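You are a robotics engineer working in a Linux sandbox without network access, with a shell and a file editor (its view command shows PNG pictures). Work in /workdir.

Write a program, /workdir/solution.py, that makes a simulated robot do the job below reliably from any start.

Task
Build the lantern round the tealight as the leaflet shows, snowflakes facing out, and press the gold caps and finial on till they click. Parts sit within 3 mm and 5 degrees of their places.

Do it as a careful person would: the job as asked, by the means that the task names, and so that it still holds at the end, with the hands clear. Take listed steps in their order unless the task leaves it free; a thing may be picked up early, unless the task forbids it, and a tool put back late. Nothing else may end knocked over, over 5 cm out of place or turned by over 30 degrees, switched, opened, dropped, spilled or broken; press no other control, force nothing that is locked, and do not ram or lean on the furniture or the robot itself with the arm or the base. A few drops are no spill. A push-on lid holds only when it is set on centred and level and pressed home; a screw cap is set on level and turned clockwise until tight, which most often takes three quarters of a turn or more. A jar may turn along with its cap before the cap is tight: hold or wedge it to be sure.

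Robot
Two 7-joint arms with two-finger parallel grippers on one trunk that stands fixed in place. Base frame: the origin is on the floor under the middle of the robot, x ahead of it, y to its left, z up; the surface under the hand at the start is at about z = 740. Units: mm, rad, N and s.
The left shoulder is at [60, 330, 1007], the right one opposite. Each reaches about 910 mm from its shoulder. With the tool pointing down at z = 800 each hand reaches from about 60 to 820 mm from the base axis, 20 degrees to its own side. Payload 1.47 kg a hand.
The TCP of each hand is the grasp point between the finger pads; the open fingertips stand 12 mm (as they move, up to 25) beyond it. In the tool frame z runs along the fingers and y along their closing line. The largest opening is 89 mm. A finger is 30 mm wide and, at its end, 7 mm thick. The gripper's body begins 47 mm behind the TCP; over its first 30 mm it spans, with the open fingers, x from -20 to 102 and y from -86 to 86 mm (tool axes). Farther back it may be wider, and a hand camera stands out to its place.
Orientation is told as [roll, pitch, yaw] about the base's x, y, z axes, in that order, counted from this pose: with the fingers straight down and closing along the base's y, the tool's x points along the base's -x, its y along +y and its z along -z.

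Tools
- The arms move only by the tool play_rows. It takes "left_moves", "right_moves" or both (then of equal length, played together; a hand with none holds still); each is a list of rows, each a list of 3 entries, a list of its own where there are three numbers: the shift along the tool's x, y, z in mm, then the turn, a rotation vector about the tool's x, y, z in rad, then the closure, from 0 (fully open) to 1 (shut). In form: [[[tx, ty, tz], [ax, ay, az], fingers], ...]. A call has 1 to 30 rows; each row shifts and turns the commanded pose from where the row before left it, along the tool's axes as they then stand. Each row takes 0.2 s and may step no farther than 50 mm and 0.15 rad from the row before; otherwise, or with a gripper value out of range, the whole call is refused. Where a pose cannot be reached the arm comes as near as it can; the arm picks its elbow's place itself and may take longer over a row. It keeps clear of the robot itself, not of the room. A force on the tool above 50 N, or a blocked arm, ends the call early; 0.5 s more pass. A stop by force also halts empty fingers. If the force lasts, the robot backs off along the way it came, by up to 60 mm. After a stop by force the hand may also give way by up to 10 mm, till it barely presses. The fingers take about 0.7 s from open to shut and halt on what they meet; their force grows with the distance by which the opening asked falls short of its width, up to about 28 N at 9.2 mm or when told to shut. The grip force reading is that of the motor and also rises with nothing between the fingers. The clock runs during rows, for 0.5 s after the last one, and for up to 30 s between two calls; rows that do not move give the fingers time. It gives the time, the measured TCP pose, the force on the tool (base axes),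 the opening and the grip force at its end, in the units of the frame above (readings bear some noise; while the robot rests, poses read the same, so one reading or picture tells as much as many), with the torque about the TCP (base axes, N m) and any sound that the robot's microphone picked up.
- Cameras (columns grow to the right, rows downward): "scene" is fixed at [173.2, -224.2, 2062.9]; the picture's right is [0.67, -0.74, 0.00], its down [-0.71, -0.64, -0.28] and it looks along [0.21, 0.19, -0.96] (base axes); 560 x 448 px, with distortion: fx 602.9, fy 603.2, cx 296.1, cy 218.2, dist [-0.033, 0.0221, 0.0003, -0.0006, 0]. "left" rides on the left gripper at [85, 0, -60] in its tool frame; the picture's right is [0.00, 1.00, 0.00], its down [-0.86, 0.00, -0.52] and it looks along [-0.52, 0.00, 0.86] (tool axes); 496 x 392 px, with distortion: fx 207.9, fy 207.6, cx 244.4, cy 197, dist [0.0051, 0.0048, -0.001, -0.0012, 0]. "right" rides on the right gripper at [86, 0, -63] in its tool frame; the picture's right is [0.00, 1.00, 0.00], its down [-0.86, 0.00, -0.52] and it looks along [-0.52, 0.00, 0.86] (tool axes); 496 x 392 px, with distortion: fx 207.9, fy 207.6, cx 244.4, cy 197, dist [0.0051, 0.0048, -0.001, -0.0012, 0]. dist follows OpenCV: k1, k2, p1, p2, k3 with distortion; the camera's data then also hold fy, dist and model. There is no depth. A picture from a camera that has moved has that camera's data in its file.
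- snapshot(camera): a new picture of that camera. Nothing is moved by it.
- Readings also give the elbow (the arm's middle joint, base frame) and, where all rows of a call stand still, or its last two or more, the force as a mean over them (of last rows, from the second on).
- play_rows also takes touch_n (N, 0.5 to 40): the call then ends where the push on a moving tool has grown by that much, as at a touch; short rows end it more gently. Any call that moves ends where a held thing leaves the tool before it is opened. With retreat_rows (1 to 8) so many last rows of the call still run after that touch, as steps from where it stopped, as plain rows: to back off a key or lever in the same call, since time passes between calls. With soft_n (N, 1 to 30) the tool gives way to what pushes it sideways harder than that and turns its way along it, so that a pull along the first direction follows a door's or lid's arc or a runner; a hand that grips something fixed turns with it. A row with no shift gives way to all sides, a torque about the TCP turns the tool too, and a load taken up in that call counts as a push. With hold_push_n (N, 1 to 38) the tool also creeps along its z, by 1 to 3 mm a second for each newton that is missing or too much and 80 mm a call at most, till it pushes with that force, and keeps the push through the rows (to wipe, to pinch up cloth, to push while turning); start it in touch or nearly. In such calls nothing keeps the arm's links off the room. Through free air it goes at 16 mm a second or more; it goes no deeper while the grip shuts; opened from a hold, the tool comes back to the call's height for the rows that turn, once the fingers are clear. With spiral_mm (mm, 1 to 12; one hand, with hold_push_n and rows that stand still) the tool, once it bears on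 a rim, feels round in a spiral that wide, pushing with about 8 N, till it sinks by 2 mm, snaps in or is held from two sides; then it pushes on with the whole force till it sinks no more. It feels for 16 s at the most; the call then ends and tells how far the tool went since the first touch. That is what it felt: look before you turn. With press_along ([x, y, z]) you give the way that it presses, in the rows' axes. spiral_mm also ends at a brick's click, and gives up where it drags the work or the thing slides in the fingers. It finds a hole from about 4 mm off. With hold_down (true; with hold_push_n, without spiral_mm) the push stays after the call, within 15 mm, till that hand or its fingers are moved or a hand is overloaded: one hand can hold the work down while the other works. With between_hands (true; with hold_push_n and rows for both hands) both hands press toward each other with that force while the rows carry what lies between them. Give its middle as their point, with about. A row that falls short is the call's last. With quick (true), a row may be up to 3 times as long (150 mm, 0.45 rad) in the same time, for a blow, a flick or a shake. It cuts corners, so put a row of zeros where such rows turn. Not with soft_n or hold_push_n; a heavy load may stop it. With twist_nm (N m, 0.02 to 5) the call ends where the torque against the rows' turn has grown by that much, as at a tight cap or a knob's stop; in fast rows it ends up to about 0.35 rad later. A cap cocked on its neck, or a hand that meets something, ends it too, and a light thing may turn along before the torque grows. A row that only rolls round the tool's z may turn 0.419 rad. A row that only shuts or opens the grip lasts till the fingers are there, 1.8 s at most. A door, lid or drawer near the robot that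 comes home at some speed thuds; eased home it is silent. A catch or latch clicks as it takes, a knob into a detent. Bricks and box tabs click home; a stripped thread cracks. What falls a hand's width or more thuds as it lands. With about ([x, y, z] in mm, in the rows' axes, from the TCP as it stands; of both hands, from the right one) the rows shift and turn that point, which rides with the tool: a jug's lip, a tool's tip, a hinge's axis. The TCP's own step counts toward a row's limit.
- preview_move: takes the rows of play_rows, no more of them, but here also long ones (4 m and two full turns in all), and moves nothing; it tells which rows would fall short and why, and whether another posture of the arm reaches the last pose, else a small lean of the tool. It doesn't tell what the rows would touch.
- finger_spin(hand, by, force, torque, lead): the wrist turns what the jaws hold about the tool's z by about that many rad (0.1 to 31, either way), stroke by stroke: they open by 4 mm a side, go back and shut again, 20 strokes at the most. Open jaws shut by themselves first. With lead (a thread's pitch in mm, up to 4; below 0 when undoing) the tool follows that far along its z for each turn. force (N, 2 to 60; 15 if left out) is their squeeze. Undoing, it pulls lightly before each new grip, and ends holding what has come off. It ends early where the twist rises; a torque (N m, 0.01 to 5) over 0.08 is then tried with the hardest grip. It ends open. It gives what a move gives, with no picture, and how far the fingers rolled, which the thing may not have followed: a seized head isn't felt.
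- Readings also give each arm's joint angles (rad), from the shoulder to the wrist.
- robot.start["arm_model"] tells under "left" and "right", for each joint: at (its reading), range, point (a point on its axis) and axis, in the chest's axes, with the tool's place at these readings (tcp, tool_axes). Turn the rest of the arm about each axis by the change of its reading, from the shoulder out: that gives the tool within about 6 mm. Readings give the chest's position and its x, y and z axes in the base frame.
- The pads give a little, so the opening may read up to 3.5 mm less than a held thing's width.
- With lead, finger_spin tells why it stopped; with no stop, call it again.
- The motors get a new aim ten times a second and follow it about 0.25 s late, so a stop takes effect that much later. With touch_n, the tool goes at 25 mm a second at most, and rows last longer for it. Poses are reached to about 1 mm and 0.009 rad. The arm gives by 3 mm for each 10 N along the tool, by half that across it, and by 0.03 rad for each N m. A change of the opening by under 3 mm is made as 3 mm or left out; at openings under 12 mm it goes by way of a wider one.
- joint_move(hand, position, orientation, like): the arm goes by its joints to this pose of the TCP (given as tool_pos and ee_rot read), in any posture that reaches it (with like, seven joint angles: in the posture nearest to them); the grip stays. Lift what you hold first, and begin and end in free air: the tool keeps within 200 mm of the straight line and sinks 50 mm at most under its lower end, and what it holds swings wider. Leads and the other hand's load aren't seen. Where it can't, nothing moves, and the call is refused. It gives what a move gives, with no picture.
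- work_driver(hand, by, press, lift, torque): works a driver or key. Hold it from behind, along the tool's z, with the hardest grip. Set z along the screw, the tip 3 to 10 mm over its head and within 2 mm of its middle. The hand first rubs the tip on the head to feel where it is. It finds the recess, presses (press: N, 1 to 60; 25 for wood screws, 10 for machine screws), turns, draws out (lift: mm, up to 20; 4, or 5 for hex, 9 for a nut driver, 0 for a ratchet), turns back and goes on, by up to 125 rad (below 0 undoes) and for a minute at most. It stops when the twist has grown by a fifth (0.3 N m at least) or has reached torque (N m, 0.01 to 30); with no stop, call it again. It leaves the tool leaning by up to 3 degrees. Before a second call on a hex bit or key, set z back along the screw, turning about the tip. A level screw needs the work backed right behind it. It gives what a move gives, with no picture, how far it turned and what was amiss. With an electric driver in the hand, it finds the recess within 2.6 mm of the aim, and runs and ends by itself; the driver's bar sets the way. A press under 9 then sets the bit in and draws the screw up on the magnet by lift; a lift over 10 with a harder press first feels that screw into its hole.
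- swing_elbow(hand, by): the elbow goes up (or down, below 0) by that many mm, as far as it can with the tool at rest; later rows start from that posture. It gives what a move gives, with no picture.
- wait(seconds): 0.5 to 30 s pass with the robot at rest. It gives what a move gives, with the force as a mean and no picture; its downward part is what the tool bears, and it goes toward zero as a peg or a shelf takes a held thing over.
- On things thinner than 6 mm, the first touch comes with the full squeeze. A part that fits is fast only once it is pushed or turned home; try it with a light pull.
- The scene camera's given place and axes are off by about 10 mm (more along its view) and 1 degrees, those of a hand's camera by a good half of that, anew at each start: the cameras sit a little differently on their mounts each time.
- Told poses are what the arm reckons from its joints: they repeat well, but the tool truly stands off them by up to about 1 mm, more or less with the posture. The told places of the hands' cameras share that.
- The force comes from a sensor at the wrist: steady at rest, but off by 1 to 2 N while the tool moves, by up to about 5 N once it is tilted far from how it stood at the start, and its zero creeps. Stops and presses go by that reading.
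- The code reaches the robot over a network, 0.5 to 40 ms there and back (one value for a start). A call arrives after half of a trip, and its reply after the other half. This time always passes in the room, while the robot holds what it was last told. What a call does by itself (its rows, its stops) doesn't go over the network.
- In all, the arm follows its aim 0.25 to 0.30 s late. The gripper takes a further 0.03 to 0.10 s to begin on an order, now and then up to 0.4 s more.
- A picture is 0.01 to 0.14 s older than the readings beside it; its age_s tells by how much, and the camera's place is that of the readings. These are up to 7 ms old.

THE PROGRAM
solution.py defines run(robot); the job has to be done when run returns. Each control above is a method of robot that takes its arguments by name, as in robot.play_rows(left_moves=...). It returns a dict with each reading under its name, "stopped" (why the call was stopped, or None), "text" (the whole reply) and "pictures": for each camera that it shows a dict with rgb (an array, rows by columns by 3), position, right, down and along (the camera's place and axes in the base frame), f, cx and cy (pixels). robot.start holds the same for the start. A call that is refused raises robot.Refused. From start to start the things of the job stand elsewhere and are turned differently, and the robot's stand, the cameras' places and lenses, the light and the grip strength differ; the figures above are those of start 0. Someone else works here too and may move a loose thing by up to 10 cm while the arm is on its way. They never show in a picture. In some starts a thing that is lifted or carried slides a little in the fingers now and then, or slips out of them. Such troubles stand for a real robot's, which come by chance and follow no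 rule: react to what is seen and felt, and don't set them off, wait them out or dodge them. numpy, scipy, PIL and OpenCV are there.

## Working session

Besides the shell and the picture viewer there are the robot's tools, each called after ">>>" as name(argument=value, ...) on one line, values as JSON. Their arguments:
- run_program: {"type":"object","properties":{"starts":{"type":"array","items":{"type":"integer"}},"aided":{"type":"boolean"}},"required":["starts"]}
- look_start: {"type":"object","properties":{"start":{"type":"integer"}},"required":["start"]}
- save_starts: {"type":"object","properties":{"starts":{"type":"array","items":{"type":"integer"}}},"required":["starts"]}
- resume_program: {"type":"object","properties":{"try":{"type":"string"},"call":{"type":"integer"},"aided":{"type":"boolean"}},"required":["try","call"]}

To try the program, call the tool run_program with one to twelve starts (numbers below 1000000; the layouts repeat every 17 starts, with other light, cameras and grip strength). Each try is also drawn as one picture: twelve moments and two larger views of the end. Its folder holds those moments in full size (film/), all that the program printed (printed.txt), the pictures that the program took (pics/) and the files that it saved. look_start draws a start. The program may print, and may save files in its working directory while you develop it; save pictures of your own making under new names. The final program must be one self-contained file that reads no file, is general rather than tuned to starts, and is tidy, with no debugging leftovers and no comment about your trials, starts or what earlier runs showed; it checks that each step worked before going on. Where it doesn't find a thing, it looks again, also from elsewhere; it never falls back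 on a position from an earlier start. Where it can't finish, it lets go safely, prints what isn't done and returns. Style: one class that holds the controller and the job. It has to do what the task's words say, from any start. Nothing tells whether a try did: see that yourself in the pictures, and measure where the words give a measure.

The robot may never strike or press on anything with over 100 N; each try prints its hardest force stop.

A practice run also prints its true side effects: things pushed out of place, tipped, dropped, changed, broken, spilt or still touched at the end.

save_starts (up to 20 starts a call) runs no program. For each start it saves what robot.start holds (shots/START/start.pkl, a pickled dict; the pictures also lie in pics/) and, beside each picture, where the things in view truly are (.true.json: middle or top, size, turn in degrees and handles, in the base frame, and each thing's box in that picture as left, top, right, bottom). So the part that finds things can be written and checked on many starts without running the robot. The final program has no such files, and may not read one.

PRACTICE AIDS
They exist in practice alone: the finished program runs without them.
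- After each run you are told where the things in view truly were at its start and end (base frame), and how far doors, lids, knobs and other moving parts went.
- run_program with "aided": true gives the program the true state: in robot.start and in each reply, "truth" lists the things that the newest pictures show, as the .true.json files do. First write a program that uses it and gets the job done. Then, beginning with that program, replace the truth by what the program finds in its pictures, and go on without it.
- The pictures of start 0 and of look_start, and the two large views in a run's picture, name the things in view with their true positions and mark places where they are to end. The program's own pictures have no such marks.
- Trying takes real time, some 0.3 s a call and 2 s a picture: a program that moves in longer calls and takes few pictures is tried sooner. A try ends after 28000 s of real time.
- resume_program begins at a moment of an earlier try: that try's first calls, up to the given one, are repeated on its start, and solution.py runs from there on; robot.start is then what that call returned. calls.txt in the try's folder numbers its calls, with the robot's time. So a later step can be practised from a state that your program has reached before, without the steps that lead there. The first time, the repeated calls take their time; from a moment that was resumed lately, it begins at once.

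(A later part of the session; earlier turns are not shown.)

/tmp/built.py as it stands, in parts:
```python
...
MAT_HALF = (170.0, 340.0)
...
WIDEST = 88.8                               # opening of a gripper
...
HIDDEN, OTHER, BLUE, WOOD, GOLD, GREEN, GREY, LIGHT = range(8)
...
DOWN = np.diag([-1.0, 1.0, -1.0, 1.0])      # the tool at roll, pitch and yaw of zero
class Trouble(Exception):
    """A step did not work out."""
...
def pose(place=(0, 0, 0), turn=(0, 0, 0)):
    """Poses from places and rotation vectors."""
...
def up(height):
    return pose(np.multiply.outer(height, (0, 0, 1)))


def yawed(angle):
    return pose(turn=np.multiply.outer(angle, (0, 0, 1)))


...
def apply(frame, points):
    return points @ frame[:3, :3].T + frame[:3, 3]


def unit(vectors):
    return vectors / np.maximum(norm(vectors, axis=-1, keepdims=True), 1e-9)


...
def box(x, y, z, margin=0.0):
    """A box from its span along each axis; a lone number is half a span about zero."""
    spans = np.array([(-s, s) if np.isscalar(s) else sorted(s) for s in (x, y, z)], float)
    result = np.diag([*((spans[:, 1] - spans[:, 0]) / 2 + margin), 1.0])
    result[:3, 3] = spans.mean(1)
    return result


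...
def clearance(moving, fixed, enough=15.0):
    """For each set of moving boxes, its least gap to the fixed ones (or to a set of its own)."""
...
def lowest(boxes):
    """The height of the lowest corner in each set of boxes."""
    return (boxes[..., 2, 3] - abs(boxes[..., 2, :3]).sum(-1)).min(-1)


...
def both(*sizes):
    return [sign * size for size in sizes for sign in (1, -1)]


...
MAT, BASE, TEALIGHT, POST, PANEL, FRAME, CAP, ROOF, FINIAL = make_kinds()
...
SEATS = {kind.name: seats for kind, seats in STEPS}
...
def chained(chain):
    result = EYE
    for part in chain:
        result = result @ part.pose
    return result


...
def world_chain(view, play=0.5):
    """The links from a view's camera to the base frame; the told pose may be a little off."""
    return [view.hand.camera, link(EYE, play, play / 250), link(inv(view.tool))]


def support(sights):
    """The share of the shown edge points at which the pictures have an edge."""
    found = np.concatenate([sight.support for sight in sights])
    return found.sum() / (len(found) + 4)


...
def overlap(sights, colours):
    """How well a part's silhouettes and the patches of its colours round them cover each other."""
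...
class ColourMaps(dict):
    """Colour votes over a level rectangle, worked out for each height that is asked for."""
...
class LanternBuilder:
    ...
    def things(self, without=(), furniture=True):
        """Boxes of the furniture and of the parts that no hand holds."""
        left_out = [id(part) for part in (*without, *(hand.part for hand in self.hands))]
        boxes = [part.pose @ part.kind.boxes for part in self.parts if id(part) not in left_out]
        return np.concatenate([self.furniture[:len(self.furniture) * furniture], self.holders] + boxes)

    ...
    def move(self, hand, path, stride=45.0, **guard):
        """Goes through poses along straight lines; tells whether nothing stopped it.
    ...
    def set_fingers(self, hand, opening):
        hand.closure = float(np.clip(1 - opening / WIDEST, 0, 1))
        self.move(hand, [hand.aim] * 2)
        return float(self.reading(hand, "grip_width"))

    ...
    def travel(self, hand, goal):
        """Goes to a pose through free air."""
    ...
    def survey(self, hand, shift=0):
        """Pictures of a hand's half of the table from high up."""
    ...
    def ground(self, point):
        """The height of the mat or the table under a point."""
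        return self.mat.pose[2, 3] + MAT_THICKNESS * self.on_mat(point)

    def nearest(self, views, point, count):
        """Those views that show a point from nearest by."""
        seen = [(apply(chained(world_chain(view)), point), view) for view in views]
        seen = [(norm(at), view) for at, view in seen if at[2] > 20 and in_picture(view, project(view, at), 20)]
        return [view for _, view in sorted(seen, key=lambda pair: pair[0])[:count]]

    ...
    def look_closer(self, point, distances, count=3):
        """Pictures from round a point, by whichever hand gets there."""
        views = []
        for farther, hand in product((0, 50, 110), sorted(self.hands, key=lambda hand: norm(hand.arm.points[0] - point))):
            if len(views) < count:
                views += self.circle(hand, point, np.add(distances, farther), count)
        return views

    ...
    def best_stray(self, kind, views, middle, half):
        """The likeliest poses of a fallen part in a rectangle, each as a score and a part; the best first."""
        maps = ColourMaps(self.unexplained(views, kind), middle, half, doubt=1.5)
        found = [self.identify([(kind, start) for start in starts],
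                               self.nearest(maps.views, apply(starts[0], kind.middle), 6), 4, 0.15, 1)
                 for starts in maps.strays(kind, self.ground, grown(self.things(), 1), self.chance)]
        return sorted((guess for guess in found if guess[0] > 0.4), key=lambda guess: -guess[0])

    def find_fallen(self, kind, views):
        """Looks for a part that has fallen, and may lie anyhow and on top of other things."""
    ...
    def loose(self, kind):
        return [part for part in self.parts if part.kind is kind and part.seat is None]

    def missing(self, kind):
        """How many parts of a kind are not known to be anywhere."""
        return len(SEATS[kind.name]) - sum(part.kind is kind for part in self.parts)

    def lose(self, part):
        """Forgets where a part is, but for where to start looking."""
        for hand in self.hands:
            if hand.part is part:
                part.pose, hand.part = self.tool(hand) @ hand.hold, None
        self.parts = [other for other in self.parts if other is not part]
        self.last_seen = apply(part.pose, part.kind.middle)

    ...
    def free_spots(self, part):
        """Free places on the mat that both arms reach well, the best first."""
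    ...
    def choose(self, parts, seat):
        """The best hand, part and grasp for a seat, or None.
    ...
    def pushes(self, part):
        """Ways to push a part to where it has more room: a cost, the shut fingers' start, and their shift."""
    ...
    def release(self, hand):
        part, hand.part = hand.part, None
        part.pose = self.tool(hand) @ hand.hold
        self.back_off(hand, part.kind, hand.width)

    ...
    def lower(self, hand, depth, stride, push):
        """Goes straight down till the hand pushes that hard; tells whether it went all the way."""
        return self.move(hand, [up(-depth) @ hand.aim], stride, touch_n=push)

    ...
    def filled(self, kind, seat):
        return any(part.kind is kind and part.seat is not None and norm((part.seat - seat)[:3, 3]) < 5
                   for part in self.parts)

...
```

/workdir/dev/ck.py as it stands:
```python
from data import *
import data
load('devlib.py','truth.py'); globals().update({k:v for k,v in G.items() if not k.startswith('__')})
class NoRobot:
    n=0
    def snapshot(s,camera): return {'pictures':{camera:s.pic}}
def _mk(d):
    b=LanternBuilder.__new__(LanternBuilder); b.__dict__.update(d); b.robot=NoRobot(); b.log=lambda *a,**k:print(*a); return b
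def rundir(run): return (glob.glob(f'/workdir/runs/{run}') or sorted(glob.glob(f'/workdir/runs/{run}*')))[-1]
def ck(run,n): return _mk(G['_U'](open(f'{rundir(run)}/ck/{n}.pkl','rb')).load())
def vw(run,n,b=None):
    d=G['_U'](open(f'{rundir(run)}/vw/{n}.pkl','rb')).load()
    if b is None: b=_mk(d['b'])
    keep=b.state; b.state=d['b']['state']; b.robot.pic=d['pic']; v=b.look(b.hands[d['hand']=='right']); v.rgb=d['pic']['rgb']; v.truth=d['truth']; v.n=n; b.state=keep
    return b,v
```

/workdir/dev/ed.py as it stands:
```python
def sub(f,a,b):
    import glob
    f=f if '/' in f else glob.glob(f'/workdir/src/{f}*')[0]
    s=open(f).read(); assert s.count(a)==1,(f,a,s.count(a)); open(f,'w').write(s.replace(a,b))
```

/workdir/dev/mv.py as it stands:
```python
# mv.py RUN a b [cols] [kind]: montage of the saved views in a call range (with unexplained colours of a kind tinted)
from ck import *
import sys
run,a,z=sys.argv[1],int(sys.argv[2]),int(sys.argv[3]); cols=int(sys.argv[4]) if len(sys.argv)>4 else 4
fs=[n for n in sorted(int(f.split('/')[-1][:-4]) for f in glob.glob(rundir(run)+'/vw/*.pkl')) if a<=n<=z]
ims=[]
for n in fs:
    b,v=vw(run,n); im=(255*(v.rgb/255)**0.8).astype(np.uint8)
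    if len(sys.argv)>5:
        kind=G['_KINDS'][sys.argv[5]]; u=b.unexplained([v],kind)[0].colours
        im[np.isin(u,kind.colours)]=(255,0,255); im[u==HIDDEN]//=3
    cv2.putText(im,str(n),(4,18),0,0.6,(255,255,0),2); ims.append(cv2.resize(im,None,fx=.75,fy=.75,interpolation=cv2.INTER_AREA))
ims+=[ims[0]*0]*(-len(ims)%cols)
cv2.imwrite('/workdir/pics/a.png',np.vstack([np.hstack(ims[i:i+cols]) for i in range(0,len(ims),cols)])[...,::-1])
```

```bash
cd /workdir && awk '$1>=250' runs/026_start0/log.txt | cut -c1-150 | grep -v identify | head -30; awk '$1>=250 && $1<=288' runs/026_start0/trace.txt | cut -c1-170; awk '$1>=85 && $1<=135' runs/026_start0/log.txt | cut -c1-150 | grep -v identify
```

```text
250 DROPPED panel [ 553.2  -18.5 1024. ]
251 TROUBLE the panel slipped out of the fingers
259 at seat panel 0.35 [0.  0.9 2.1] [0.34, 0.36]
259 at seat panel 0.35 [ 0.1  0.  -0.6] [0.4, 0.4]
259 at seat panel 0.33 [-0.2 -0.1 -0.2] [0.38, 0.4]
259 at seat panel 0.46 [0.  0.2 0.2] [0.45, 0.37]
283 green -1.26
283 choice panel right 13.25 [ 720.3 -542.7  792.1] z [ 0.6  0.7 -0.3] detour
285 TROUBLE the right arm was stopped: stopped in row 16 (right hand): the arm was blocked; the commanded pose is now the measured one
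285 choice panel right 12.86 [ 720.3 -542.7  792.1] z [ 0.6  0.7 -0.3] detour
287 TROUBLE the right arm was stopped: stopped in row 2 (right hand): the arm was blocked; the commanded pose is now the measured one
287 choice panel right 12.86 [ 720.3 -542.7  792.1] z [ 0.6  0.7 -0.3] detour
289 TROUBLE the right arm was stopped: stopped in row 3 (right hand): the arm was blocked; the commanded pose is now the measured one
289 choice panel right 12.85 [ 720.3 -542.7  792.1] z [ 0.6  0.7 -0.3] detour
291 TROUBLE the right arm was stopped: stopped in row 3 (right hand): the arm was blocked (hand on something outside); the commanded pose is now the m
291 choice panel right 12.84 [ 720.3 -542.7  792.1] z [ 0.6  0.7 -0.3] detour
293 TROUBLE the right arm was stopped: stopped in row 3 (right hand): the arm was blocked; the commanded pose is now the measured one
293 choice panel right 12.84 [ 720.3 -542.7  792.1] z [ 0.6  0.7 -0.3] detour
295 TROUBLE the right arm was stopped: stopped in row 4 (right hand): the arm was blocked (hand on something outside); the commanded pose is now the m
295 choice panel right 12.83 [ 720.3 -542.7  792.1] z [ 0.6  0.7 -0.3] detour
297 TROUBLE the right arm was stopped: stopped in row 3 (right hand): the arm was blocked (hand on something outside); the commanded pose is now the m
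297 choice panel right 12.84 [ 720.3 -542.7  792.1] z [ 0.6  0.7 -0.3] detour
299 TROUBLE the right arm was stopped: stopped in row 4 (right hand): the arm was blocked (hand on something outside); the commanded pose is now the m
299 choice panel right 12.84 [ 720.3 -542.7  792.1] z [ 0.6  0.7 -0.3] detour
301 TROUBLE the right arm was stopped: stopped in row 4 (right hand): the arm was blocked (hand on something outside); the commanded pose is now the m
301 GAVE UP the right arm was stopped: stopped in row 4 (right hand): the arm was blocked (hand on something outside); the commanded pose is now the m
302 END t588 real712
250 t478.1 play_rows right 3 {} [553.3, -18.5, 1074.4] F[0.2, 0.1, -0.2] w10.0  
251 t479.5 play_rows right 3 {} [553.3, -18.5, 1074.4] F[0.2, 0.2, -0.2] w0.0  
252 t482.0 play_rows right 9 {} [496.4, 43.1, 1007.5] F[0.2, 0.4, -0.1] w0.0  
253 snap right
254 t485.4 play_rows right 14 {} [584.3, -72.3, 1017.6] F[0.2, 0.0, -0.3] w0.0  
255 snap right
256 t488.6 play_rows right 13 {} [489.0, 44.1, 1004.7] F[0.3, 0.3, -0.3] w0.0  
257 snap right
258 t491.7 play_rows right 12 {} [517.9, 57.9, 1007.5] F[0.1, 0.1, -0.2] w0.0  
259 snap right
260 t501.1 play_rows right 18 {} [750.1, -502.7, 987.5] F[0.2, 0.0, -0.3] w0.0  
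261 snap right
262 t504.0 play_rows right 11 {} [723.9, -502.0, 980.6] F[-0.1, 0.1, 0.0] w0.0  
263 snap right
264 t508.0 play_rows right 17 {} [720.7, -545.5, 982.5] F[0.1, 0.0, -0.2] w0.0  
265 snap right
266 t511.5 play_rows right 14 {} [716.4, -506.1, 979.0] F[-0.1, 0.2, -0.2] w0.0  
267 snap right
268 t519.7 play_rows right 8 {} [717.5, -429.1, 1024.5] F[0.0, 0.0, -0.2] w0.0  
269 snap right
270 t523.1 play_rows right 14 {} [718.2, -435.1, 1024.3] F[-0.1, 0.1, -0.3] w0.0  
271 snap right
272 t526.6 play_rows right 14 {} [724.0, -401.3, 1017.7] F[0.1, 0.0, -0.2] w0.0  
273 snap right
274 t529.4 play_rows right 11 {} [730.1, -431.2, 1027.0] F[-0.1, -0.2, -0.4] w0.0  
275 snap right
276 t539.3 play_rows right 4 {} [758.0, -486.1, 1012.8] F[0.1, 0.0, -0.3] w0.0  
277 snap right
278 t542.7 play_rows right 14 {} [743.2, -477.3, 1006.3] F[0.2, -0.1, -0.3] w0.0  
279 snap right
280 t546.0 play_rows right 13 {} [728.6, -534.5, 1002.6] F[0.1, 0.1, -0.2] w0.0  
281 snap right
282 t549.2 play_rows right 13 {} [730.3, -525.3, 1004.6] F[0.1, -0.3, -0.2] w0.0  
283 snap right
284 t560.7 play_rows right 2 {} [730.3, -525.3, 1004.7] F[0.1, -0.3, -0.2] w15.9  
285 t564.5 play_rows right 21 {} [688.4, -578.0, 879.6] F[0.0, 0.0, 0.0] w15.9 stopped in row 16 (right hand): the arm was blocked; the commanded pose is now the measured
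286 t565.8 play_rows right 2 {} [688.3, -578.0, 879.3] F[0.0, -0.1, 0.0] w15.9  
287 t566.7 play_rows right 5 {} [689.6, -577.5, 878.4] F[0.1, 0.3, -0.1] w15.9 stopped in row 2 (right hand): the arm was blocked; the commanded pose is now the measured 
288 t568.0 play_rows right 2 {} [689.7, -577.4, 878.4] F[0.2, -0.2, 0.1] w15.9  
85 sight base left 0.95 128 0.37 0.00
87 sight base left 0.94 128 0.56 0.00
90 felt -2.04
91 width 5.20
101 lantern 0.50 [ 0.5  1.6 -0.2] 29
101 lantern 0.86 [-0.1  0.   0.2] 2
101 choice tealight left 2.45 [390.8  -2.6 748. ] z [ 0. -0. -1.] 
105 sight tealight left 0.91 77 0.84 0.00
107 sight tealight left 0.91 77 0.43 0.00
109 width 37.40
112 DROPPED tealight [391.   -1.  916.3]
113 TROUBLE the tealight slipped out of the fingers
123 at seat tealight 0.43 [-0.8  0.1 -8. ] [0.43, 0.37]
123 found tealight [392.3  -1.9 748. ] 2.54 0.94 0.94
123 choice tealight right 2.22 [392.3  -1.9 748. ] z [ 0. -0. -1.] 
126 sight tealight right 0.94 77 0.70 0.00
128 sight tealight right 0.93 77 0.51 0.00
129 width 37.40
132 lantern 0.79 [-0.1  0.3  0.6] 0
132 measure 1 0.81 0.83  grip [0.6 0.3] -8
135 entered [-0.2 -0.4 -5.6] [-0.1  0.3 -0.1]
```

View /workdir/runs/026_start0/film.png

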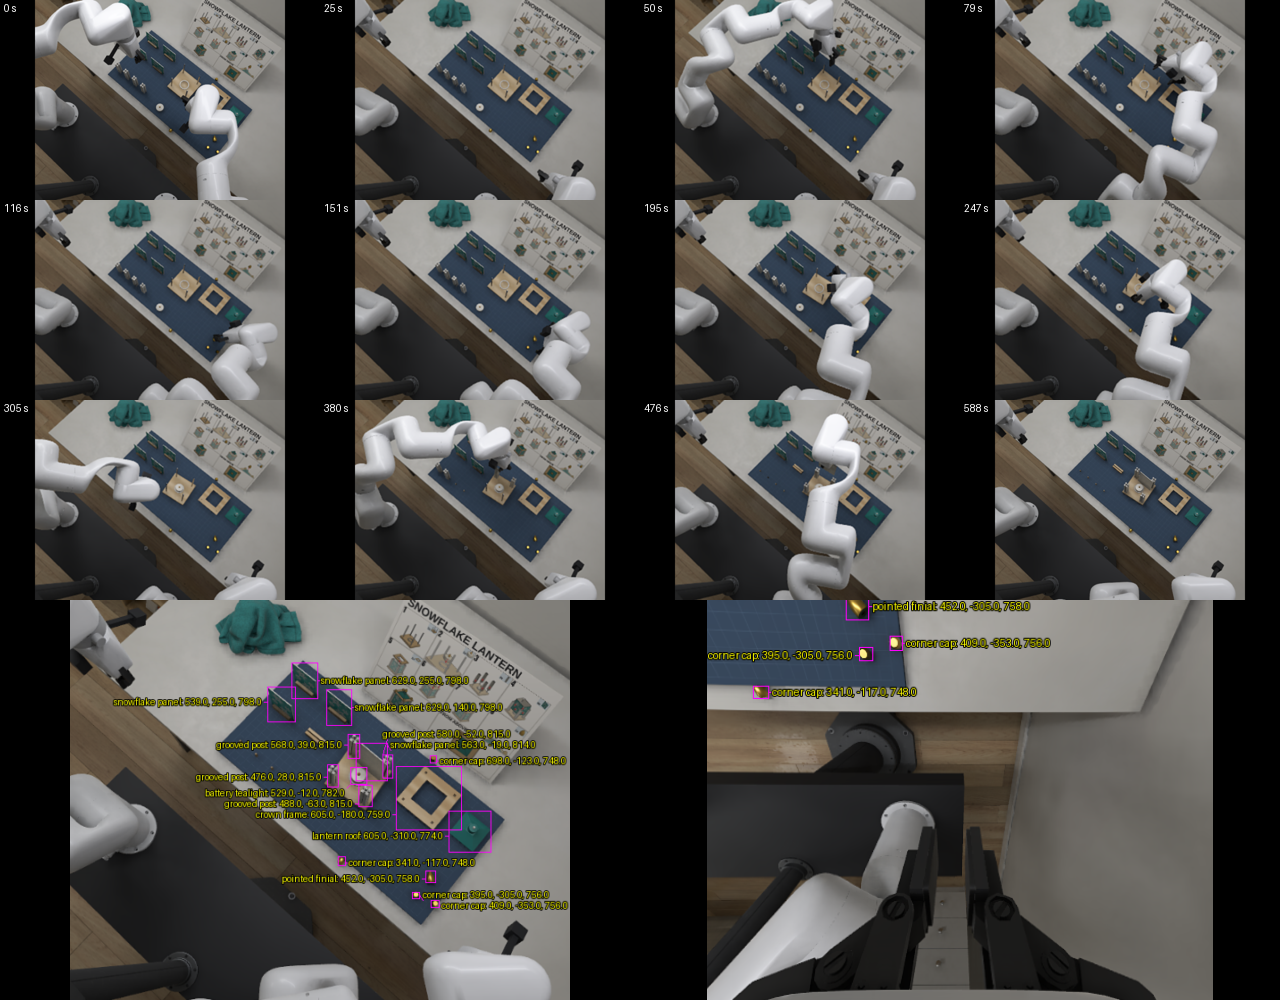

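```bash
cd /workdir && awk '$1>=110 && $1<=135' runs/026_start3/log.txt | cut -c1-150 ; awk '$1>=114 && $1<=135' runs/026_start3/trace.txt | cut -c1-170; awk '$1>=252 && $1<=283' runs/026_start0/log.txt | cut -c1-90 | grep identify | tail -32
```

```text
110 sight tealight left 0.90 77 0.45 0.00
112 width 37.20
116 DROPPED tealight [ 485.  -127.4  795.4]
117 TROUBLE the tealight slipped out of the fingers
127 identify [ 484.8 -127.6  762.9] tea1/-66:0.45
127 identify [ 484.9 -127.6  763.2] tea1/-64:0.45
127 identify [ 485.8 -127.5  775. ] tea0/23:0.29
127 at seat tealight 0.45 [-0.1 -0.1 -8.8] [0.45, 0.29]
127 found tealight [245.8 282.3 739.5] 1.77 0.65 0.65
127 choice tealight right 4.78 [245.8 282.3 739.5] z [-0.   0.1 -1. ] detour
130 sight tealight right 0.22 77 2.87 0.00
130 TROUBLE the tealight was not where it had been seen
114 t228.8 swing_elbow left 0 {'hand': 'left', 'by': 37.14224475760011} [357.8, -96.7, 809.2] F[-0.2, 0.2, 0.0] w37.2  
115 t231.8 play_rows left 12 {} [485.1, -127.3, 819.5] F[0.2, 0.2, 0.2] w37.2  
116 t233.2 play_rows left 3 {} [485.0, -127.3, 819.5] F[0.1, -0.3, 0.4] w46.0  
117 t234.7 play_rows left 3 {} [485.0, -127.3, 819.5] F[0.6, -0.1, 0.0] w6.1  
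118 t240.3 play_rows left 24 {} [292.1, 440.4, 1090.1] F[0.3, -0.3, 0.0] w6.1  
119 t241.9 swing_elbow right 0 {'hand': 'right', 'by': 95.48075232605288} [289.4, -439.8, 1090.3] F[0.2, 0.0, 0.3] w18.6  
120 t246.1 play_rows right 18 {} [515.5, -213.3, 932.5] F[0.2, 0.4, 0.7] w18.6  
121 snap right
122 t249.1 play_rows right 12 {} [492.4, -136.3, 955.6] F[0.1, 0.0, 0.2] w18.6  
123 snap right
124 t252.7 play_rows right 15 {} [577.1, -124.4, 932.6] F[0.3, 0.7, 0.8] w18.6  
125 snap right
126 t256.0 play_rows right 13 {} [403.1, -88.5, 933.1] F[0.1, -0.3, 0.1] w18.6  
127 snap right
128 t259.0 play_rows right 2 {} [403.3, -88.4, 933.2] F[0.0, -0.3, 0.0] w52.1  
129 t263.6 play_rows right 20 {} [246.2, 281.2, 822.7] F[0.0, 0.1, 0.3] w52.1  
130 snap right
131 t269.6 play_rows right 26 {} [291.1, -439.5, 1090.2] F[0.3, 0.1, 0.3] w52.1  
132 t274.8 play_rows left 23 {} [217.7, 204.3, 900.1] F[0.4, -0.1, 0.4] w6.1  
133 snap left
134 t277.8 play_rows left 12 {} [311.4, 279.4, 908.0] F[0.1, -0.5, -0.3] w6.1  
135 snap left
259 identify [ 774.9 -487.5  876.6] pan82/25:0.62 pan87/8:0.61 pan85/15:0.61 pan81/26:0.61
259 identify [ 757.9 -454.4  884.6] pan85/13:0.63 pan92/22:0.58 pan96/24:0.57 pan96/25:0.5
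267 identify [ 821.6 -702.8  805.5] pan84/16:0.62 pan16/-95:0.58
267 identify [ 924.1 -648.5  836.4] pan87/-132:0.63
267 identify [ 904.  -653.7  879.8] pan130/-171:0.61 pan98/33:0.60 pan131/167:0.60
267 identify [ 813.2 -676.8  820.7] pan10/139:0.60 pan108/32:0.54 pan105/33:0.52 pan86/10:
267 identify [ 781.3 -652.1  829.2] pan36/-67:0.58 pan14/-95:0.56 pan121/27:0.52 pan120/17
267 identify [ 902.3 -653.   879.6] pan127/-175:0.62 pan84/17:0.61 pan35/-67:0.57 pan91/-1
267 identify [ 904.1 -654.   878.7] pan129/-175:0.62 pan129/-175:0.62 pan54/-126:0.59
267 identify [ 904.9 -652.3  877.7] pan129/-177:0.63 pan133/-174:0.62 pan130/-179:0.62 pan
267 identify [ 906.5 -654.6  877.5] pan132/-175:0.63 pan128/-176:0.62 pan129/-177:0.62 pan
267 identify [ 909.2 -656.4  874.8] pan130/-179:0.61 pan130/-179:0.61 pan52/-127:0.60
275 identify [ 786.1 -602.7  825.7] pan98/26:0.53 pan88/46:0.51
275 identify [ 786.1 -602.7  825.7] pan98/26:0.53 pan124/60:0.53 pan62/-137:0.49 pan51/-14
275 identify [ 758.  -575.1  815.3] pan24/-93:0.55 pan24/-96:0.55 pan29/-93:0.54 pan26/-94
275 identify [ 781.6 -572.   848. ] pan35/-109:0.55 pan141/165:0.53 pan40/-112:0.53 pan48/
275 identify [ 766.3 -553.7  828.6] pan31/-93:0.55 pan143/168:0.55 pan142/169:0.54 pan141/
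275 identify [ 781.3 -569.3  851.7] pan31/-106:0.57 pan24/-93:0.56 pan33/-91:0.54 pan85/14
275 identify [ 779.  -564.6  860.7] pan27/-88:0.60 pan27/-88:0.60 pan91/-180:0.54
275 identify [ 774.4 -559.9  862.4] pan32/-88:0.61 pan31/-88:0.61 pan23/-92:0.60 pan26/-89
275 identify [ 772.2 -564.8  858.7] pan42/-85:0.61 pan34/-87:0.61 pan34/-88:0.60 pan34/-87
275 identify [ 771.2 -564.1  857. ] pan47/-83:0.60 pan47/-83:0.60 pan91/-179:0.51
283 identify [ 762.2 -551.1  818.6] pan124/171:0.62 pan124/171:0.62 pan124/171:0.62 pan125
283 identify [ 760.6 -536.   857.7] pan38/-51:0.61 pan35/-47:0.61 pan29/-46:0.58 pan35/-49
283 identify [ 770.5 -545.7  856.4] pan35/-59:0.58 pan41/-78:0.57 pan44/-55:0.56 pan43/-58
283 identify [ 773.2 -597.4  834.6] pan58/-118:0.58 pan41/-78:0.57 pan38/-49:0.51
283 identify [ 757.5 -539.9  833.9] pan103/-171:0.63 pan99/-171:0.62 pan101/-170:0.62 pan4
283 identify [ 762.5 -550.9  818.3] pan124/171:0.62 pan106/-171:0.61 pan86/13:0.60 pan35/-
283 identify [ 762.6 -550.7  818.2] pan125/171:0.62 pan125/171:0.62 pan60/-126:0.57
283 identify [ 761.9 -549.1  819.8] pan126/173:0.62 pan123/172:0.62 pan125/172:0.62 pan128
283 identify [ 761.1 -547.9  820.6] pan125/173:0.63 pan126/173:0.62 pan126/173:0.62 pan126
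283 identify [ 761.  -548.   820.7] pan125/173:0.62 pan125/173:0.62 pan62/-119:0.59
```

```bash
cd /workdir && awk '$1==259' runs/026_start0/log.txt | cut -c1-90 | tail -6; cd dev; python mv.py 026_start0 252 259 2 panel; cp ../pics/a.png ../pics/b.png; python mv.py 026_start0 252 259 2; python -c "
import cv2,numpy as np
a=cv2.imread('/workdir/pics/a.png');b=cv2.imread('/workdir/pics/b.png');cv2.imwrite('/workdir/pics/a.png',np.hstack([a,b]))"
```

```text
259 at seat panel 0.46 [0.  0.2 0.2] [0.45, 0.37]
259 identify [ 767.3 -534.4  843.8] pan157/-128:0.64 pan96/19:0.60 pan57/-144:0.60 pan65/-
259 identify [ 786.4 -509.5  869.7] pan85/14:0.62 pan58/-141:0.62 pan57/-136:0.61 pan86/13
259 identify [ 749.8 -577.3  834.8] pan67/14:0.56
259 identify [ 774.9 -487.5  876.6] pan82/25:0.62 pan87/8:0.61 pan85/15:0.61 pan81/26:0.61
259 identify [ 757.9 -454.4  884.6] pan85/13:0.63 pan92/22:0.58 pan96/24:0.57 pan96/25:0.5
```

View /workdir/pics/a.png

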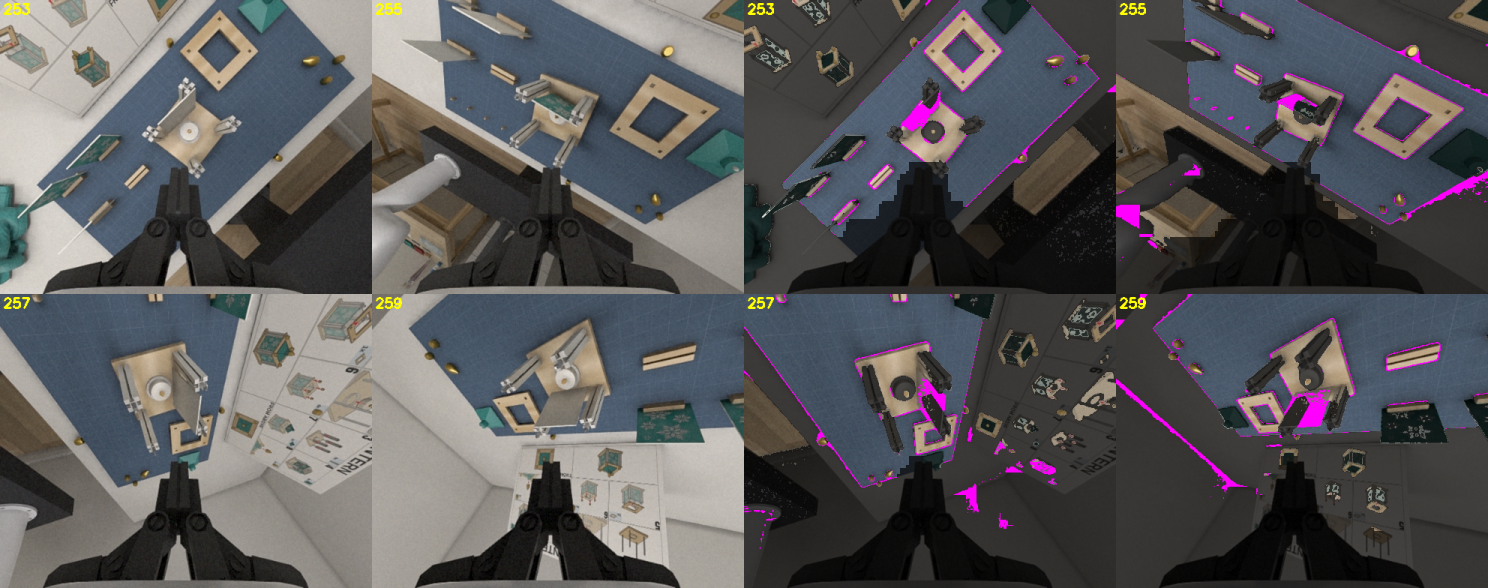

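```bash
cd /workdir && awk '$1>=654' runs/026_start4/log.txt | grep -v "at seat" | awk '!($2=="identify" && $1==p){print} {p=$1}' | cut -c1-130 | head -24; echo; awk '$1>=430 && $1<=565' runs/026_start7/log.txt | grep -v "at seat" | cut -c1-130 | awk '!($2=="identify" && $0~/cap[0-9]\//){print}' | head -60; cd dev; python mv.py 026_start4 778 791 4
```

```text
654 DROPPED roof [ 636.3 -188.7  937.8]
655 TROUBLE the roof slipped out of the fingers
663 identify [ 612.  -116.8  889.4] roo1/-75:0.37
671 identify [ 653.9 -215.1  769.3] roo128/176:0.78 roo17/-44:0.47 roo21/-5:0.43 roo14/-25:0.42 roo21/-40:0.39 roo24/-26:0.38 roo2
671 nudge right 4.50 [ 654.1 -215.4  770.1] [65.  0.  0.] [ 0.   0.6 -0.8]
676 TROUBLE a roof cannot be taken hold of where it is seen
684 identify [ 612.7 -118.5  888.1] roo0/-130:0.23
692 identify [ 674.2 -211.8  775.5] roo3/153:0.44 roo4/-32:0.44 roo1/113:0.44 roo6/-34:0.44 roo1/-24:0.44 roo0/162:0.44 roo1/9:0.4
692 choice roof right 5.40 [ 670.6 -213.8  774.6] z [-0.2  0.  -1. ] 
695 sight roof right 0.30 120 2.75 0.00
695 TROUBLE the roof was not where it had been seen
703 identify [ 613.2 -119.2  888.2] roo1/175:0.25
721 identify [ 613.7 -118.9  891.2] roo1/-9:0.43
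729 identify [ 678.4 -215.9  786.7] roo34/-18:0.54 roo34/-20:0.54 roo36/-20:0.53 roo34/-14:0.52 roo34/-13:0.51 roo45/-23:0.49 roo1
729 nudge right 1.08 [ 664.3 -212.6  768.9] [53. 53.  0.] [-0.2  0.2 -1. ]
734 TROUBLE a roof cannot be taken hold of where it is seen
742 identify [ 612.2 -119.4  887.8] roo1/-85:0.21
750 identify [ 669.5 -203.8  771.7] roo123/157:0.69 roo122/155:0.67 roo118/152:0.58 roo119/148:0.55 roo119/148:0.54 roo119/147:0.5
750 nudge right 1.23 [ 668.4 -205.   769.5] [46. 46.  0.] [-0.2  0.2 -1. ]
755 TROUBLE a roof cannot be taken hold of where it is seen
763 identify [ 610.9 -121.2  888.4] roo1/81:0.26
771 identify [ 674.3 -195.7  769.7] roo126/157:0.85 roo126/157:0.85 roo126/157:0.85 roo126/157:0.85 roo126/157:0.85 roo126/157:0.8
771 nudge right 0.94 [ 674.2 -195.7  769.7] [46. 46.  0.] [-0.2  0.2 -1. ]
776 TROUBLE a roof cannot be taken hold of where it is seen

432 DROPPED cap [ 622.2 -129.2  926.4]
433 TROUBLE the cap slipped out of the fingers
447 choice cap right 4.04 [ 494.8 -354.9  747.5] z [-0.   0.1 -1. ] 
450 sight cap right 0.89 57 0.21 0.00
452 sight cap right 0.61 53 0.35 0.00
453 width 15.70
456 lantern 0.79 [1.4 0.2 2. ] -3
456 measure 1 0.70 0.78  grip [-0.4  0.5] -41
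459 entered [-0.8 -0.3 -7.2] [-0.1 -0.6  1.2]
460 press 8 901.70 [-2.4 -1.6  7.3] None
461 press 15 900.60 [-3.  -3.  13.4] snap
462 press 1.50 900.70 [ 0.1 -0.5  1.7] None
464 == CK cap t872 real1225
464 choice cap right 4.64 [ 613.9 -179.1  747.4] z [-0.1  0.1 -1. ] 
467 sight cap right 0.77 53 4.17 0.00
469 sight cap right 0.60 51 0.11 0.00
470 width 15.70
473 lantern 0.82 [-0.6  0.1  1.4] -3
473 measure 1 0.84 0.84  grip [0.1 0.3] -2
480 entered [-0.   0.1 -7.5] [-0.7  1.3  1.5]
481 press 8 900.60 [-2.9 -0.5  7.8] None
482 press 15 900.50 [-7.2 -2.2 15.2] None
483 press 1.50 901.60 [-0.2 -0.1  1.5] None
485 press home right 0.31 [ 0.  0. -1.]
489 press 15 912.90 [-4.3 -1.9 15.3] None
490 press 22 912.50 [-6.7 -3.  22.1] None
491 press 29 912.40 [-9.1 -3.7 28.9] None
492 press 34 912.30 [-12.   -5.   34.6] None
493 press 38 911.10 [-12.1  -5.1  38.1] snap
494 press 1.50 911.90 [1.7 0.3 3.4] None
495 == CK cap t922 real1373
495 choice cap right 39.38 [ 592.1 -169.   755.1] z [ 0.3  0.4 -0.9] detour
498 sight cap right 0.51 61 0.66 0.02
500 sight cap right 0.64 54 1.01 0.00
503 width 15.70
506 measure 1 0.56 0.56  grip [0.1 0.2] -2
508 set down [ 489.6 -229.6  755.3] [-1.  0.  0.] 0.10
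524 identify [ 487.2 -190.3  757.1] fin89/-115:0.87 fin90/-116:0.87 fin107/-124:0.78 fin89/-129:0.72 cap89/-113:0.70 cap89/-28:0.6
563 TROUBLE no cap is to be found
```

View /workdir/pics/a.png

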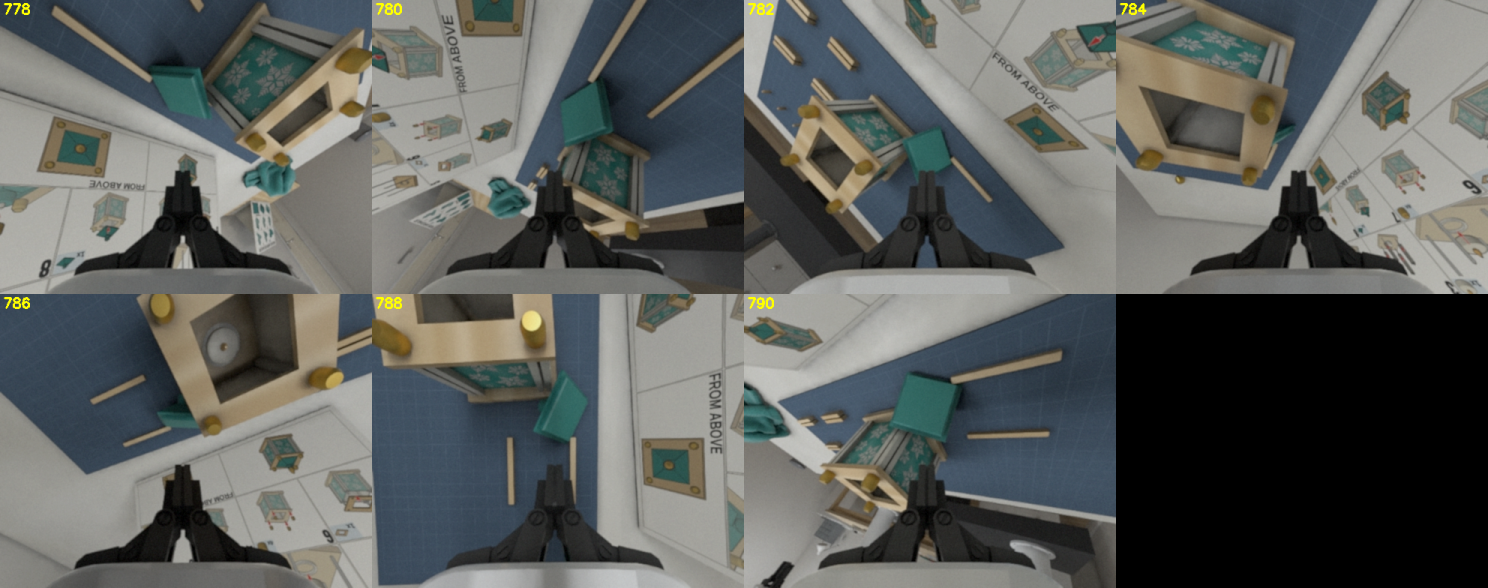

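```bash
cd /workdir && awk '$1>=495 && $1<=565' runs/026_start7/log.txt | grep -v "at seat" | cut -c1-130 | grep -v "879\.\|88[0-9]\.[0-9]\]" | head -20; awk '$1>=503 && $1<=512' runs/026_start7/trace.txt | cut -c1-150; cd dev; python mv.py 026_start7 506 526 4
```

```text
495 == CK cap t922 real1373
495 choice cap right 39.38 [ 592.1 -169.   755.1] z [ 0.3  0.4 -0.9] detour
498 sight cap right 0.51 61 0.66 0.02
500 sight cap right 0.64 54 1.01 0.00
503 width 15.70
506 measure 1 0.56 0.56  grip [0.1 0.2] -2
508 set down [ 489.6 -229.6  755.3] [-1.  0.  0.] 0.10
518 identify [614.3 -23.  877.4] cap0/122:0.05
524 identify [ 487.2 -190.3  757.1] fin89/-115:0.87 fin90/-116:0.87 fin107/-124:0.78 fin89/-129:0.72 cap89/-113:0.70 cap89/-28:0.6
563 identify [614.1 -21.8 877.7] cap0/-114:0.08
563 identify [614.6 -21.7 889. ] cap0/-72:0.12
563 TROUBLE no cap is to be found
503 t940.4 play_rows right 2 {} [596.3, -161.3, 777.4] F[-0.3, -1.1, 2.9] w15.7  
504 t941.7 play_rows right 4 {} [595.9, -161.0, 806.8] F[-0.2, -0.9, 1.8] w15.7  
505 t947.6 play_rows right 22 {} [483.1, -229.3, 806.8] F[0.9, 0.3, 1.3] w15.7  
506 snap right
507 t948.9 play_rows right 2 {} [482.4, -229.3, 787.5] F[0.6, 0.4, 1.7] w15.7  
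508 t952.1 play_rows right 14 {'touch_n': 3} [482.5, -229.4, 777.5] F[0.7, 0.3, 1.9] w15.7 stopped in row 13 (right hand): the force on the tool chang
509 t953.3 play_rows right 2 {} [482.5, -229.4, 777.5] F[0.6, 0.3, 1.7] w29.7  
510 t956.0 play_rows right 11 {'touch_n': 8} [482.4, -229.2, 829.7] F[0.4, 0.4, 1.7] w29.7  
511 t959.5 play_rows right 14 {} [550.8, -189.7, 927.4] F[0.9, 0.8, 0.9] w29.7  
512 snap right
```

View /workdir/pics/a.png

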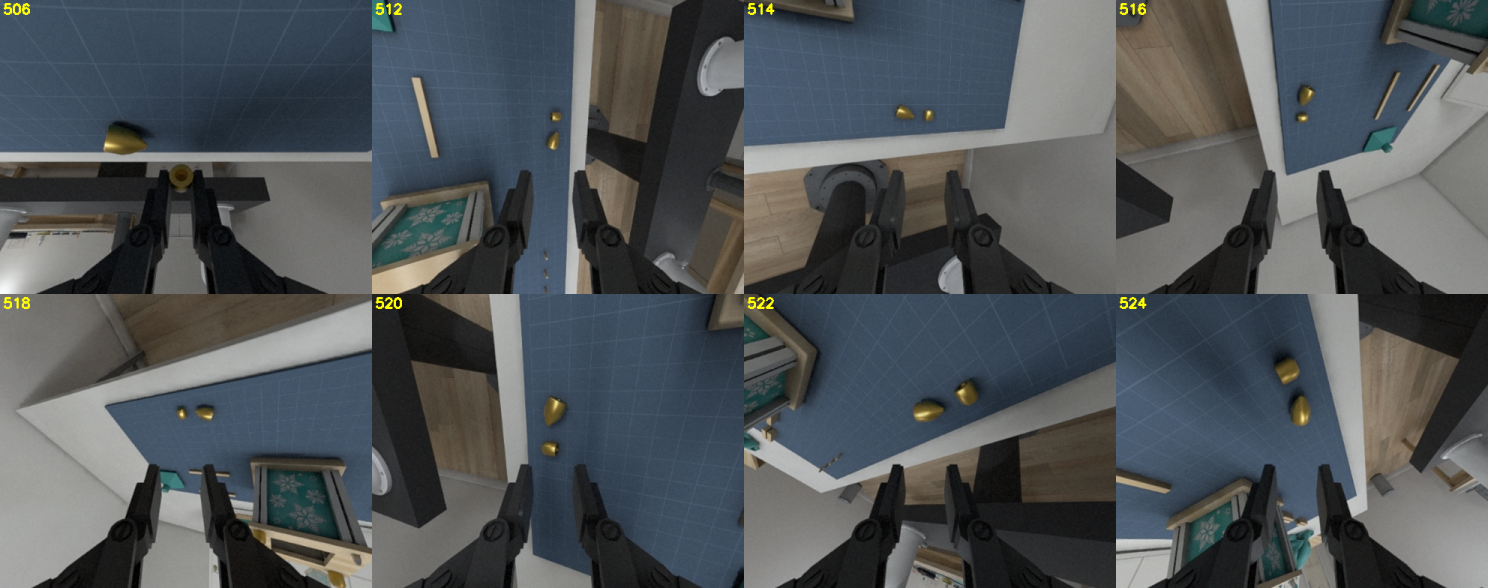

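```bash
cd /workdir/dev
cat > /tmp/e2.py <<'E'
import sys; sys.path.insert(0,'/workdir/dev')
from ed import sub
sub('00','''LEAFLET_LEAN = 0.52
''','''LEAFLET_LEAN = 0.52
ELBOW_ROOM = 720.0                          # how far to either side the arms may go
''')
sub('60','''        """Sets what the arms keep clear of: the table, the robot's stand and these boxes."""
        stand = [pose(hand.arm.points[0]) @ box(90, 90, (-400, -100)) for hand in self.hands]
        self.furniture = np.array([box((150, 1300), 900, (height - 60, height))] + stand + boxes)
''','''        """Sets what the arms keep clear of: the table, the robot's stand, the room's sides and these boxes."""
        stand = [pose(hand.arm.points[0]) @ box(90, 90, (-400, -100)) for hand in self.hands]
        sides = [box(1300, (y, 2 * y), 2000) for y in both(ELBOW_ROOM)]
        self.furniture = np.array([box((150, 1300), 900, (height - 60, height))] + stand + sides + boxes)
''')
sub('75','''        return len(SEATS[kind.name]) - sum(part.kind is kind for part in self.parts)
''','''        return max(0, len(SEATS[kind.name]) - sum(part.kind is kind for part in self.parts))
''')
# ghosts
sub('50','''        either += np.count_nonzero(around & (classes != HIDDEN) & ((inside > 0) | coloured))
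''','''        either += np.count_nonzero(around & (classes != HIDDEN) & ((inside > 0) | coloured))
        either += 0.1 * np.count_nonzero(inside & (classes == HIDDEN))
''')
sub('75','''            score = support(sights) + (tint and tint * overlap(sights, kind.colours))
''','''            score = support(sights) + (tint and tint * min(overlap(sights, kind.colours), support(sights) + 0.4))
''')
sub('50','''        floor = ground(self.grid)
        places = np.concatenate([(self.grid + (0, 0, height))[(self[height][kind.colours].sum(0) > 0.5) & (floor < height)]
                                 for height in floor.min() + np.arange(2, 200, 4)])
''','''        floor, reach = ground(self.grid), abs(solid[:, :3, :3]).sum(2)
        near = (abs(self.grid[..., None, :2] - solid[:, :2, 3]) < reach[:, :2] + kind.radius).all(-1)
        ceiling = (near * (solid[:, 2, 3] + reach[:, 2])).max(-1) + 35
        places = np.concatenate([
            (self.grid + (0, 0, height))[(self[height][kind.colours].sum(0) > 0.5) & (floor < height) & (height < ceiling)]
            for height in floor.min() + np.arange(2, 200, 4)])
''')
sub('75','''    def find_fallen(self, kind, views):
        """Looks for a part that has fallen, and may lie anyhow and on top of other things."""
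        for _, part in self.best_stray(kind, views, self.mat.pose[:2, 3], np.add(MAT_HALF, 130))[:3]:
''','''    def find_fallen(self, kind, views, area):
        """Looks for a part that has fallen, and may lie anyhow and on top of other things."""
        for _, part in self.best_stray(kind, views, *area)[:3]:
''')
sub('75','''    def search_views(self, kind, views):
        """Looks for missing parts of a kind in pictures: on their seats, at rest as they come, then fallen."""''','''    def area(self, spot=None):
        """Middle and half sizes of the part of the table that lies round the mat, or round a spot."""
        low, high = self.mat.pose[:2, 3] - MAT_HALF - (50, 130), self.mat.pose[:2, 3] + MAT_HALF + 130
        if spot is not None:
            low, high = (np.clip(spot[:2].clip(low, high) + reach, low, high) for reach in (-150, 150))
        return (low + high) / 2, (high - low) / 2

    def search_views(self, kind, views, area):
        """Looks for missing parts of a kind in pictures: on their seats, at rest as they come, then fallen."""''')
sub('75','''        known, area = len(self.parts), (self.mat.pose[:2, 3], np.add(MAT_HALF, 130))
''','''        known = len(self.parts)
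''')
sub('75','''            self.find_fallen(kind, views)
''','''            self.find_fallen(kind, views, area)
''')
sub('75','''        maps = ColourMaps(views, self.mat.pose[:2, 3], np.add(MAT_HALF, 130))
''','''        maps = ColourMaps(views, *self.area())
''')
sub('75','''            self.search_views(kind, self.look_closer(spot, (270, 320), 4))
        for shift in (0,) if self.loose(kind) else (0, 40):
            if self.missing(kind) > 0:
                self.search_views(kind, [view for hand in self.hands for view in self.survey(hand, shift)])
''','''            self.search_views(kind, self.look_closer(spot, (270, 320), 4), self.area(spot))
        for shift in (0,) if self.loose(kind) else (0, 40):
            if self.missing(kind):
                if shift and kind in (CAP, FINIAL):
                    self.parts = [part for part in self.parts if part.seat is not None or GOLD not in part.kind.colours]
                self.search_views(kind, [view for hand in self.hands for view in self.survey(hand, shift)], self.area())
''')
# snagged part
sub('85','''    def nudge(self, part):''','''    def let_go(self, hand):
        """Leaves whatever the fingers hold on a free spot of the mat; returns that spot."""
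        spot = self.free_spots(hand.part)[0]
        self.move(hand, [up(40) @ hand.aim], 8, touch_n=8)
        self.travel(hand, spot @ up(150) @ yawed(np.pi) @ DOWN)
        self.lower(hand, 120, 5, 3)
        self.set_fingers(hand, WIDEST)
        hand.part = None
        self.move(hand, [up(60) @ hand.aim], 8)
        return spot[:3, 3]

    def nudge(self, part):''')
sub('85','''                    self.travel(hand, self.free_spots(hand.part)[0] @ up(130) @ yawed(np.pi) @ DOWN)
                    self.lower(hand, 130, 5, 3)
                    self.release(hand)
''','''                    self.let_go(hand)
''')
sub('60','''            self.lose(part)
            raise Trouble(f"the {part.kind.name} slipped out of the fingers")
''','''            self.lose(part)
            if self.set_fingers(hand, 0) > 0.7:
                self.last_seen = self.let_go(hand)
            raise Trouble(f"the {part.kind.name} slipped out of the fingers")
''')
# pushes
sub('80','''        turns = up(-lowest(turns[:, None] @ shut[[1, 2, 6, 7]])) @ turns
''','''        turns = up(-lowest(turns[:, None] @ shut[[1, 2, 6, 7]])) @ turns
        others = np.concatenate([self.things([part], furniture=False), self.clutter])
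        others = others[len(self.holders) * (kind is ROOF):]
''')
sub('80','''            gaps = clearance(slid, self.things([part]))
            gain = clearance(slid, self.things([part], furniture=False), 45) - steps * (0.1 + 0.05 * way[0])
''','''            gaps = clearance(slid, np.concatenate([others, self.mat.pose @ MAT.boxes]))
            gain = clearance(slid, others, 30 + kind.radius) - steps * (0.1 + 0.1 * way[0])
''')
E
python /tmp/e2.py && cat > fall.py <<'E'
# fall.py RUN call:kind...: replays the search after a drop from the saved views
import os
from ck import *
import sys,time
np.set_printoptions(precision=1)
run=sys.argv[1]
fs=sorted(int(f.split('/')[-1][:-4]) for f in glob.glob(rundir(run)+'/vw/*.pkl'))
F=os.environ.get('F','')
for arg in sys.argv[2:]:
    n,name=arg.split(':'); n=int(n); kind=G['_KINDS'][{'frame':'crown frame'}.get(name,name)]
    nx=[f for f in fs if f>n]
    b,_=vw(run,nx[3]); V=[vw(run,f,b)[1] for f in nx[:4]]
    W=[vw(run,f,b)[1] for f in nx[4:8]]
    def over(part,*a):
        m=apply(part.pose,kind.middle); w=[v for v in b.nearest(W,m,4) if norm(v.tool[:3,3]-m)<220]
        return w if len(w)>2 else V
    b.look_over=over; b.look_closer=lambda *a:V; b.pairs={}
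    L=[]; b.log=lambda *a,**k:L.append(a)
    A=[inv(chained(world_chain(v))) for v in V]; D=[unit(a[:3,:3]@(0,-.2,.98)) for a in A]
    spot=np.linalg.solve(sum(np.eye(3)-np.outer(d,d) for d in D),sum((np.eye(3)-np.outer(d,d))@a[:3,3] for a,d in zip(A,D)))
    t=time.time(); k=len(b.parts); b.search_views(kind,V,b.area(None if '-w' in F else spot))
    sc=[a[2] for a in L if a[0]=='identify'][-1]
    print('==',arg,f'{time.time()-t:.0f}s',[(apply(p.pose,kind.middle),p.pose[:3,2],p.pose[:3,1],p.seat is not None) for p in b.parts[k:]],sc)
    if '-v' in F:
      for a in L:
        if a[0]=='identify': print('  ',a[1],*a[2:4],end=';')
        elif a[0] in('at seat','found','green'): print('  ',*a)
      print()
    if '-c' in F and b.parts[k:] and b.parts[-1].seat is None:
        seat=[s for s in SEATS[kind.name] if not b.filled(kind,s)][0]; b.log=lambda *a,**k:print(*a)
        if not b.choose(b.parts[-1:],seat):
            for c,h,tool,sh in sorted(b.pushes(b.parts[-1]),key=lambda p:p[0])[:3]: print('push',round(c,1),h.name,sh,tool[:3,2])
E
(F=-c python fall.py 026_start0 250:panel; F=-w python fall.py 026_start0 250:panel;  F=-c python fall.py 026_start4 654:roof 676:roof 755:roof; ) 2>&1 | sed 's/array//g' | cut -c1-200
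```

```text
== 250:panel 9s [(([563.1, -19. , 814.1]), ([ 0.1, -0. ,  1. ]), ([ 1. , -0. , -0.1]), False)] pan7/-3:0.79
choice panel left 1.0283293380774883 [557.  -18.7 764.5] z [-0.1  0.  -1. ] 
== 250:panel 12s [(([ 710.2, -323.1,  920.2]), ([0.9, 0.4, 0.1]), ([ 0.3, -0.8,  0.5]), False)] pan98/-154:0.64
== 654:roof 20s [] roo131/-172:0.51
== 676:roof 19s [] roo91/-8:0.49
== 755:roof 20s [(([ 674.2, -195.7,  769.7]), ([-0.7,  0.3, -0.6]), ([0.4, 0.9, 0. ]), False)] roo126/157:0.85
push 3.1 right [45.  0.  0.] [ 0.   0.6 -0.8]
push inf left [45.  0.  0.] [ 0.  0. -1.]
push inf left [-102.5 -102.5    0. ] [ 0.  0. -1.]
```

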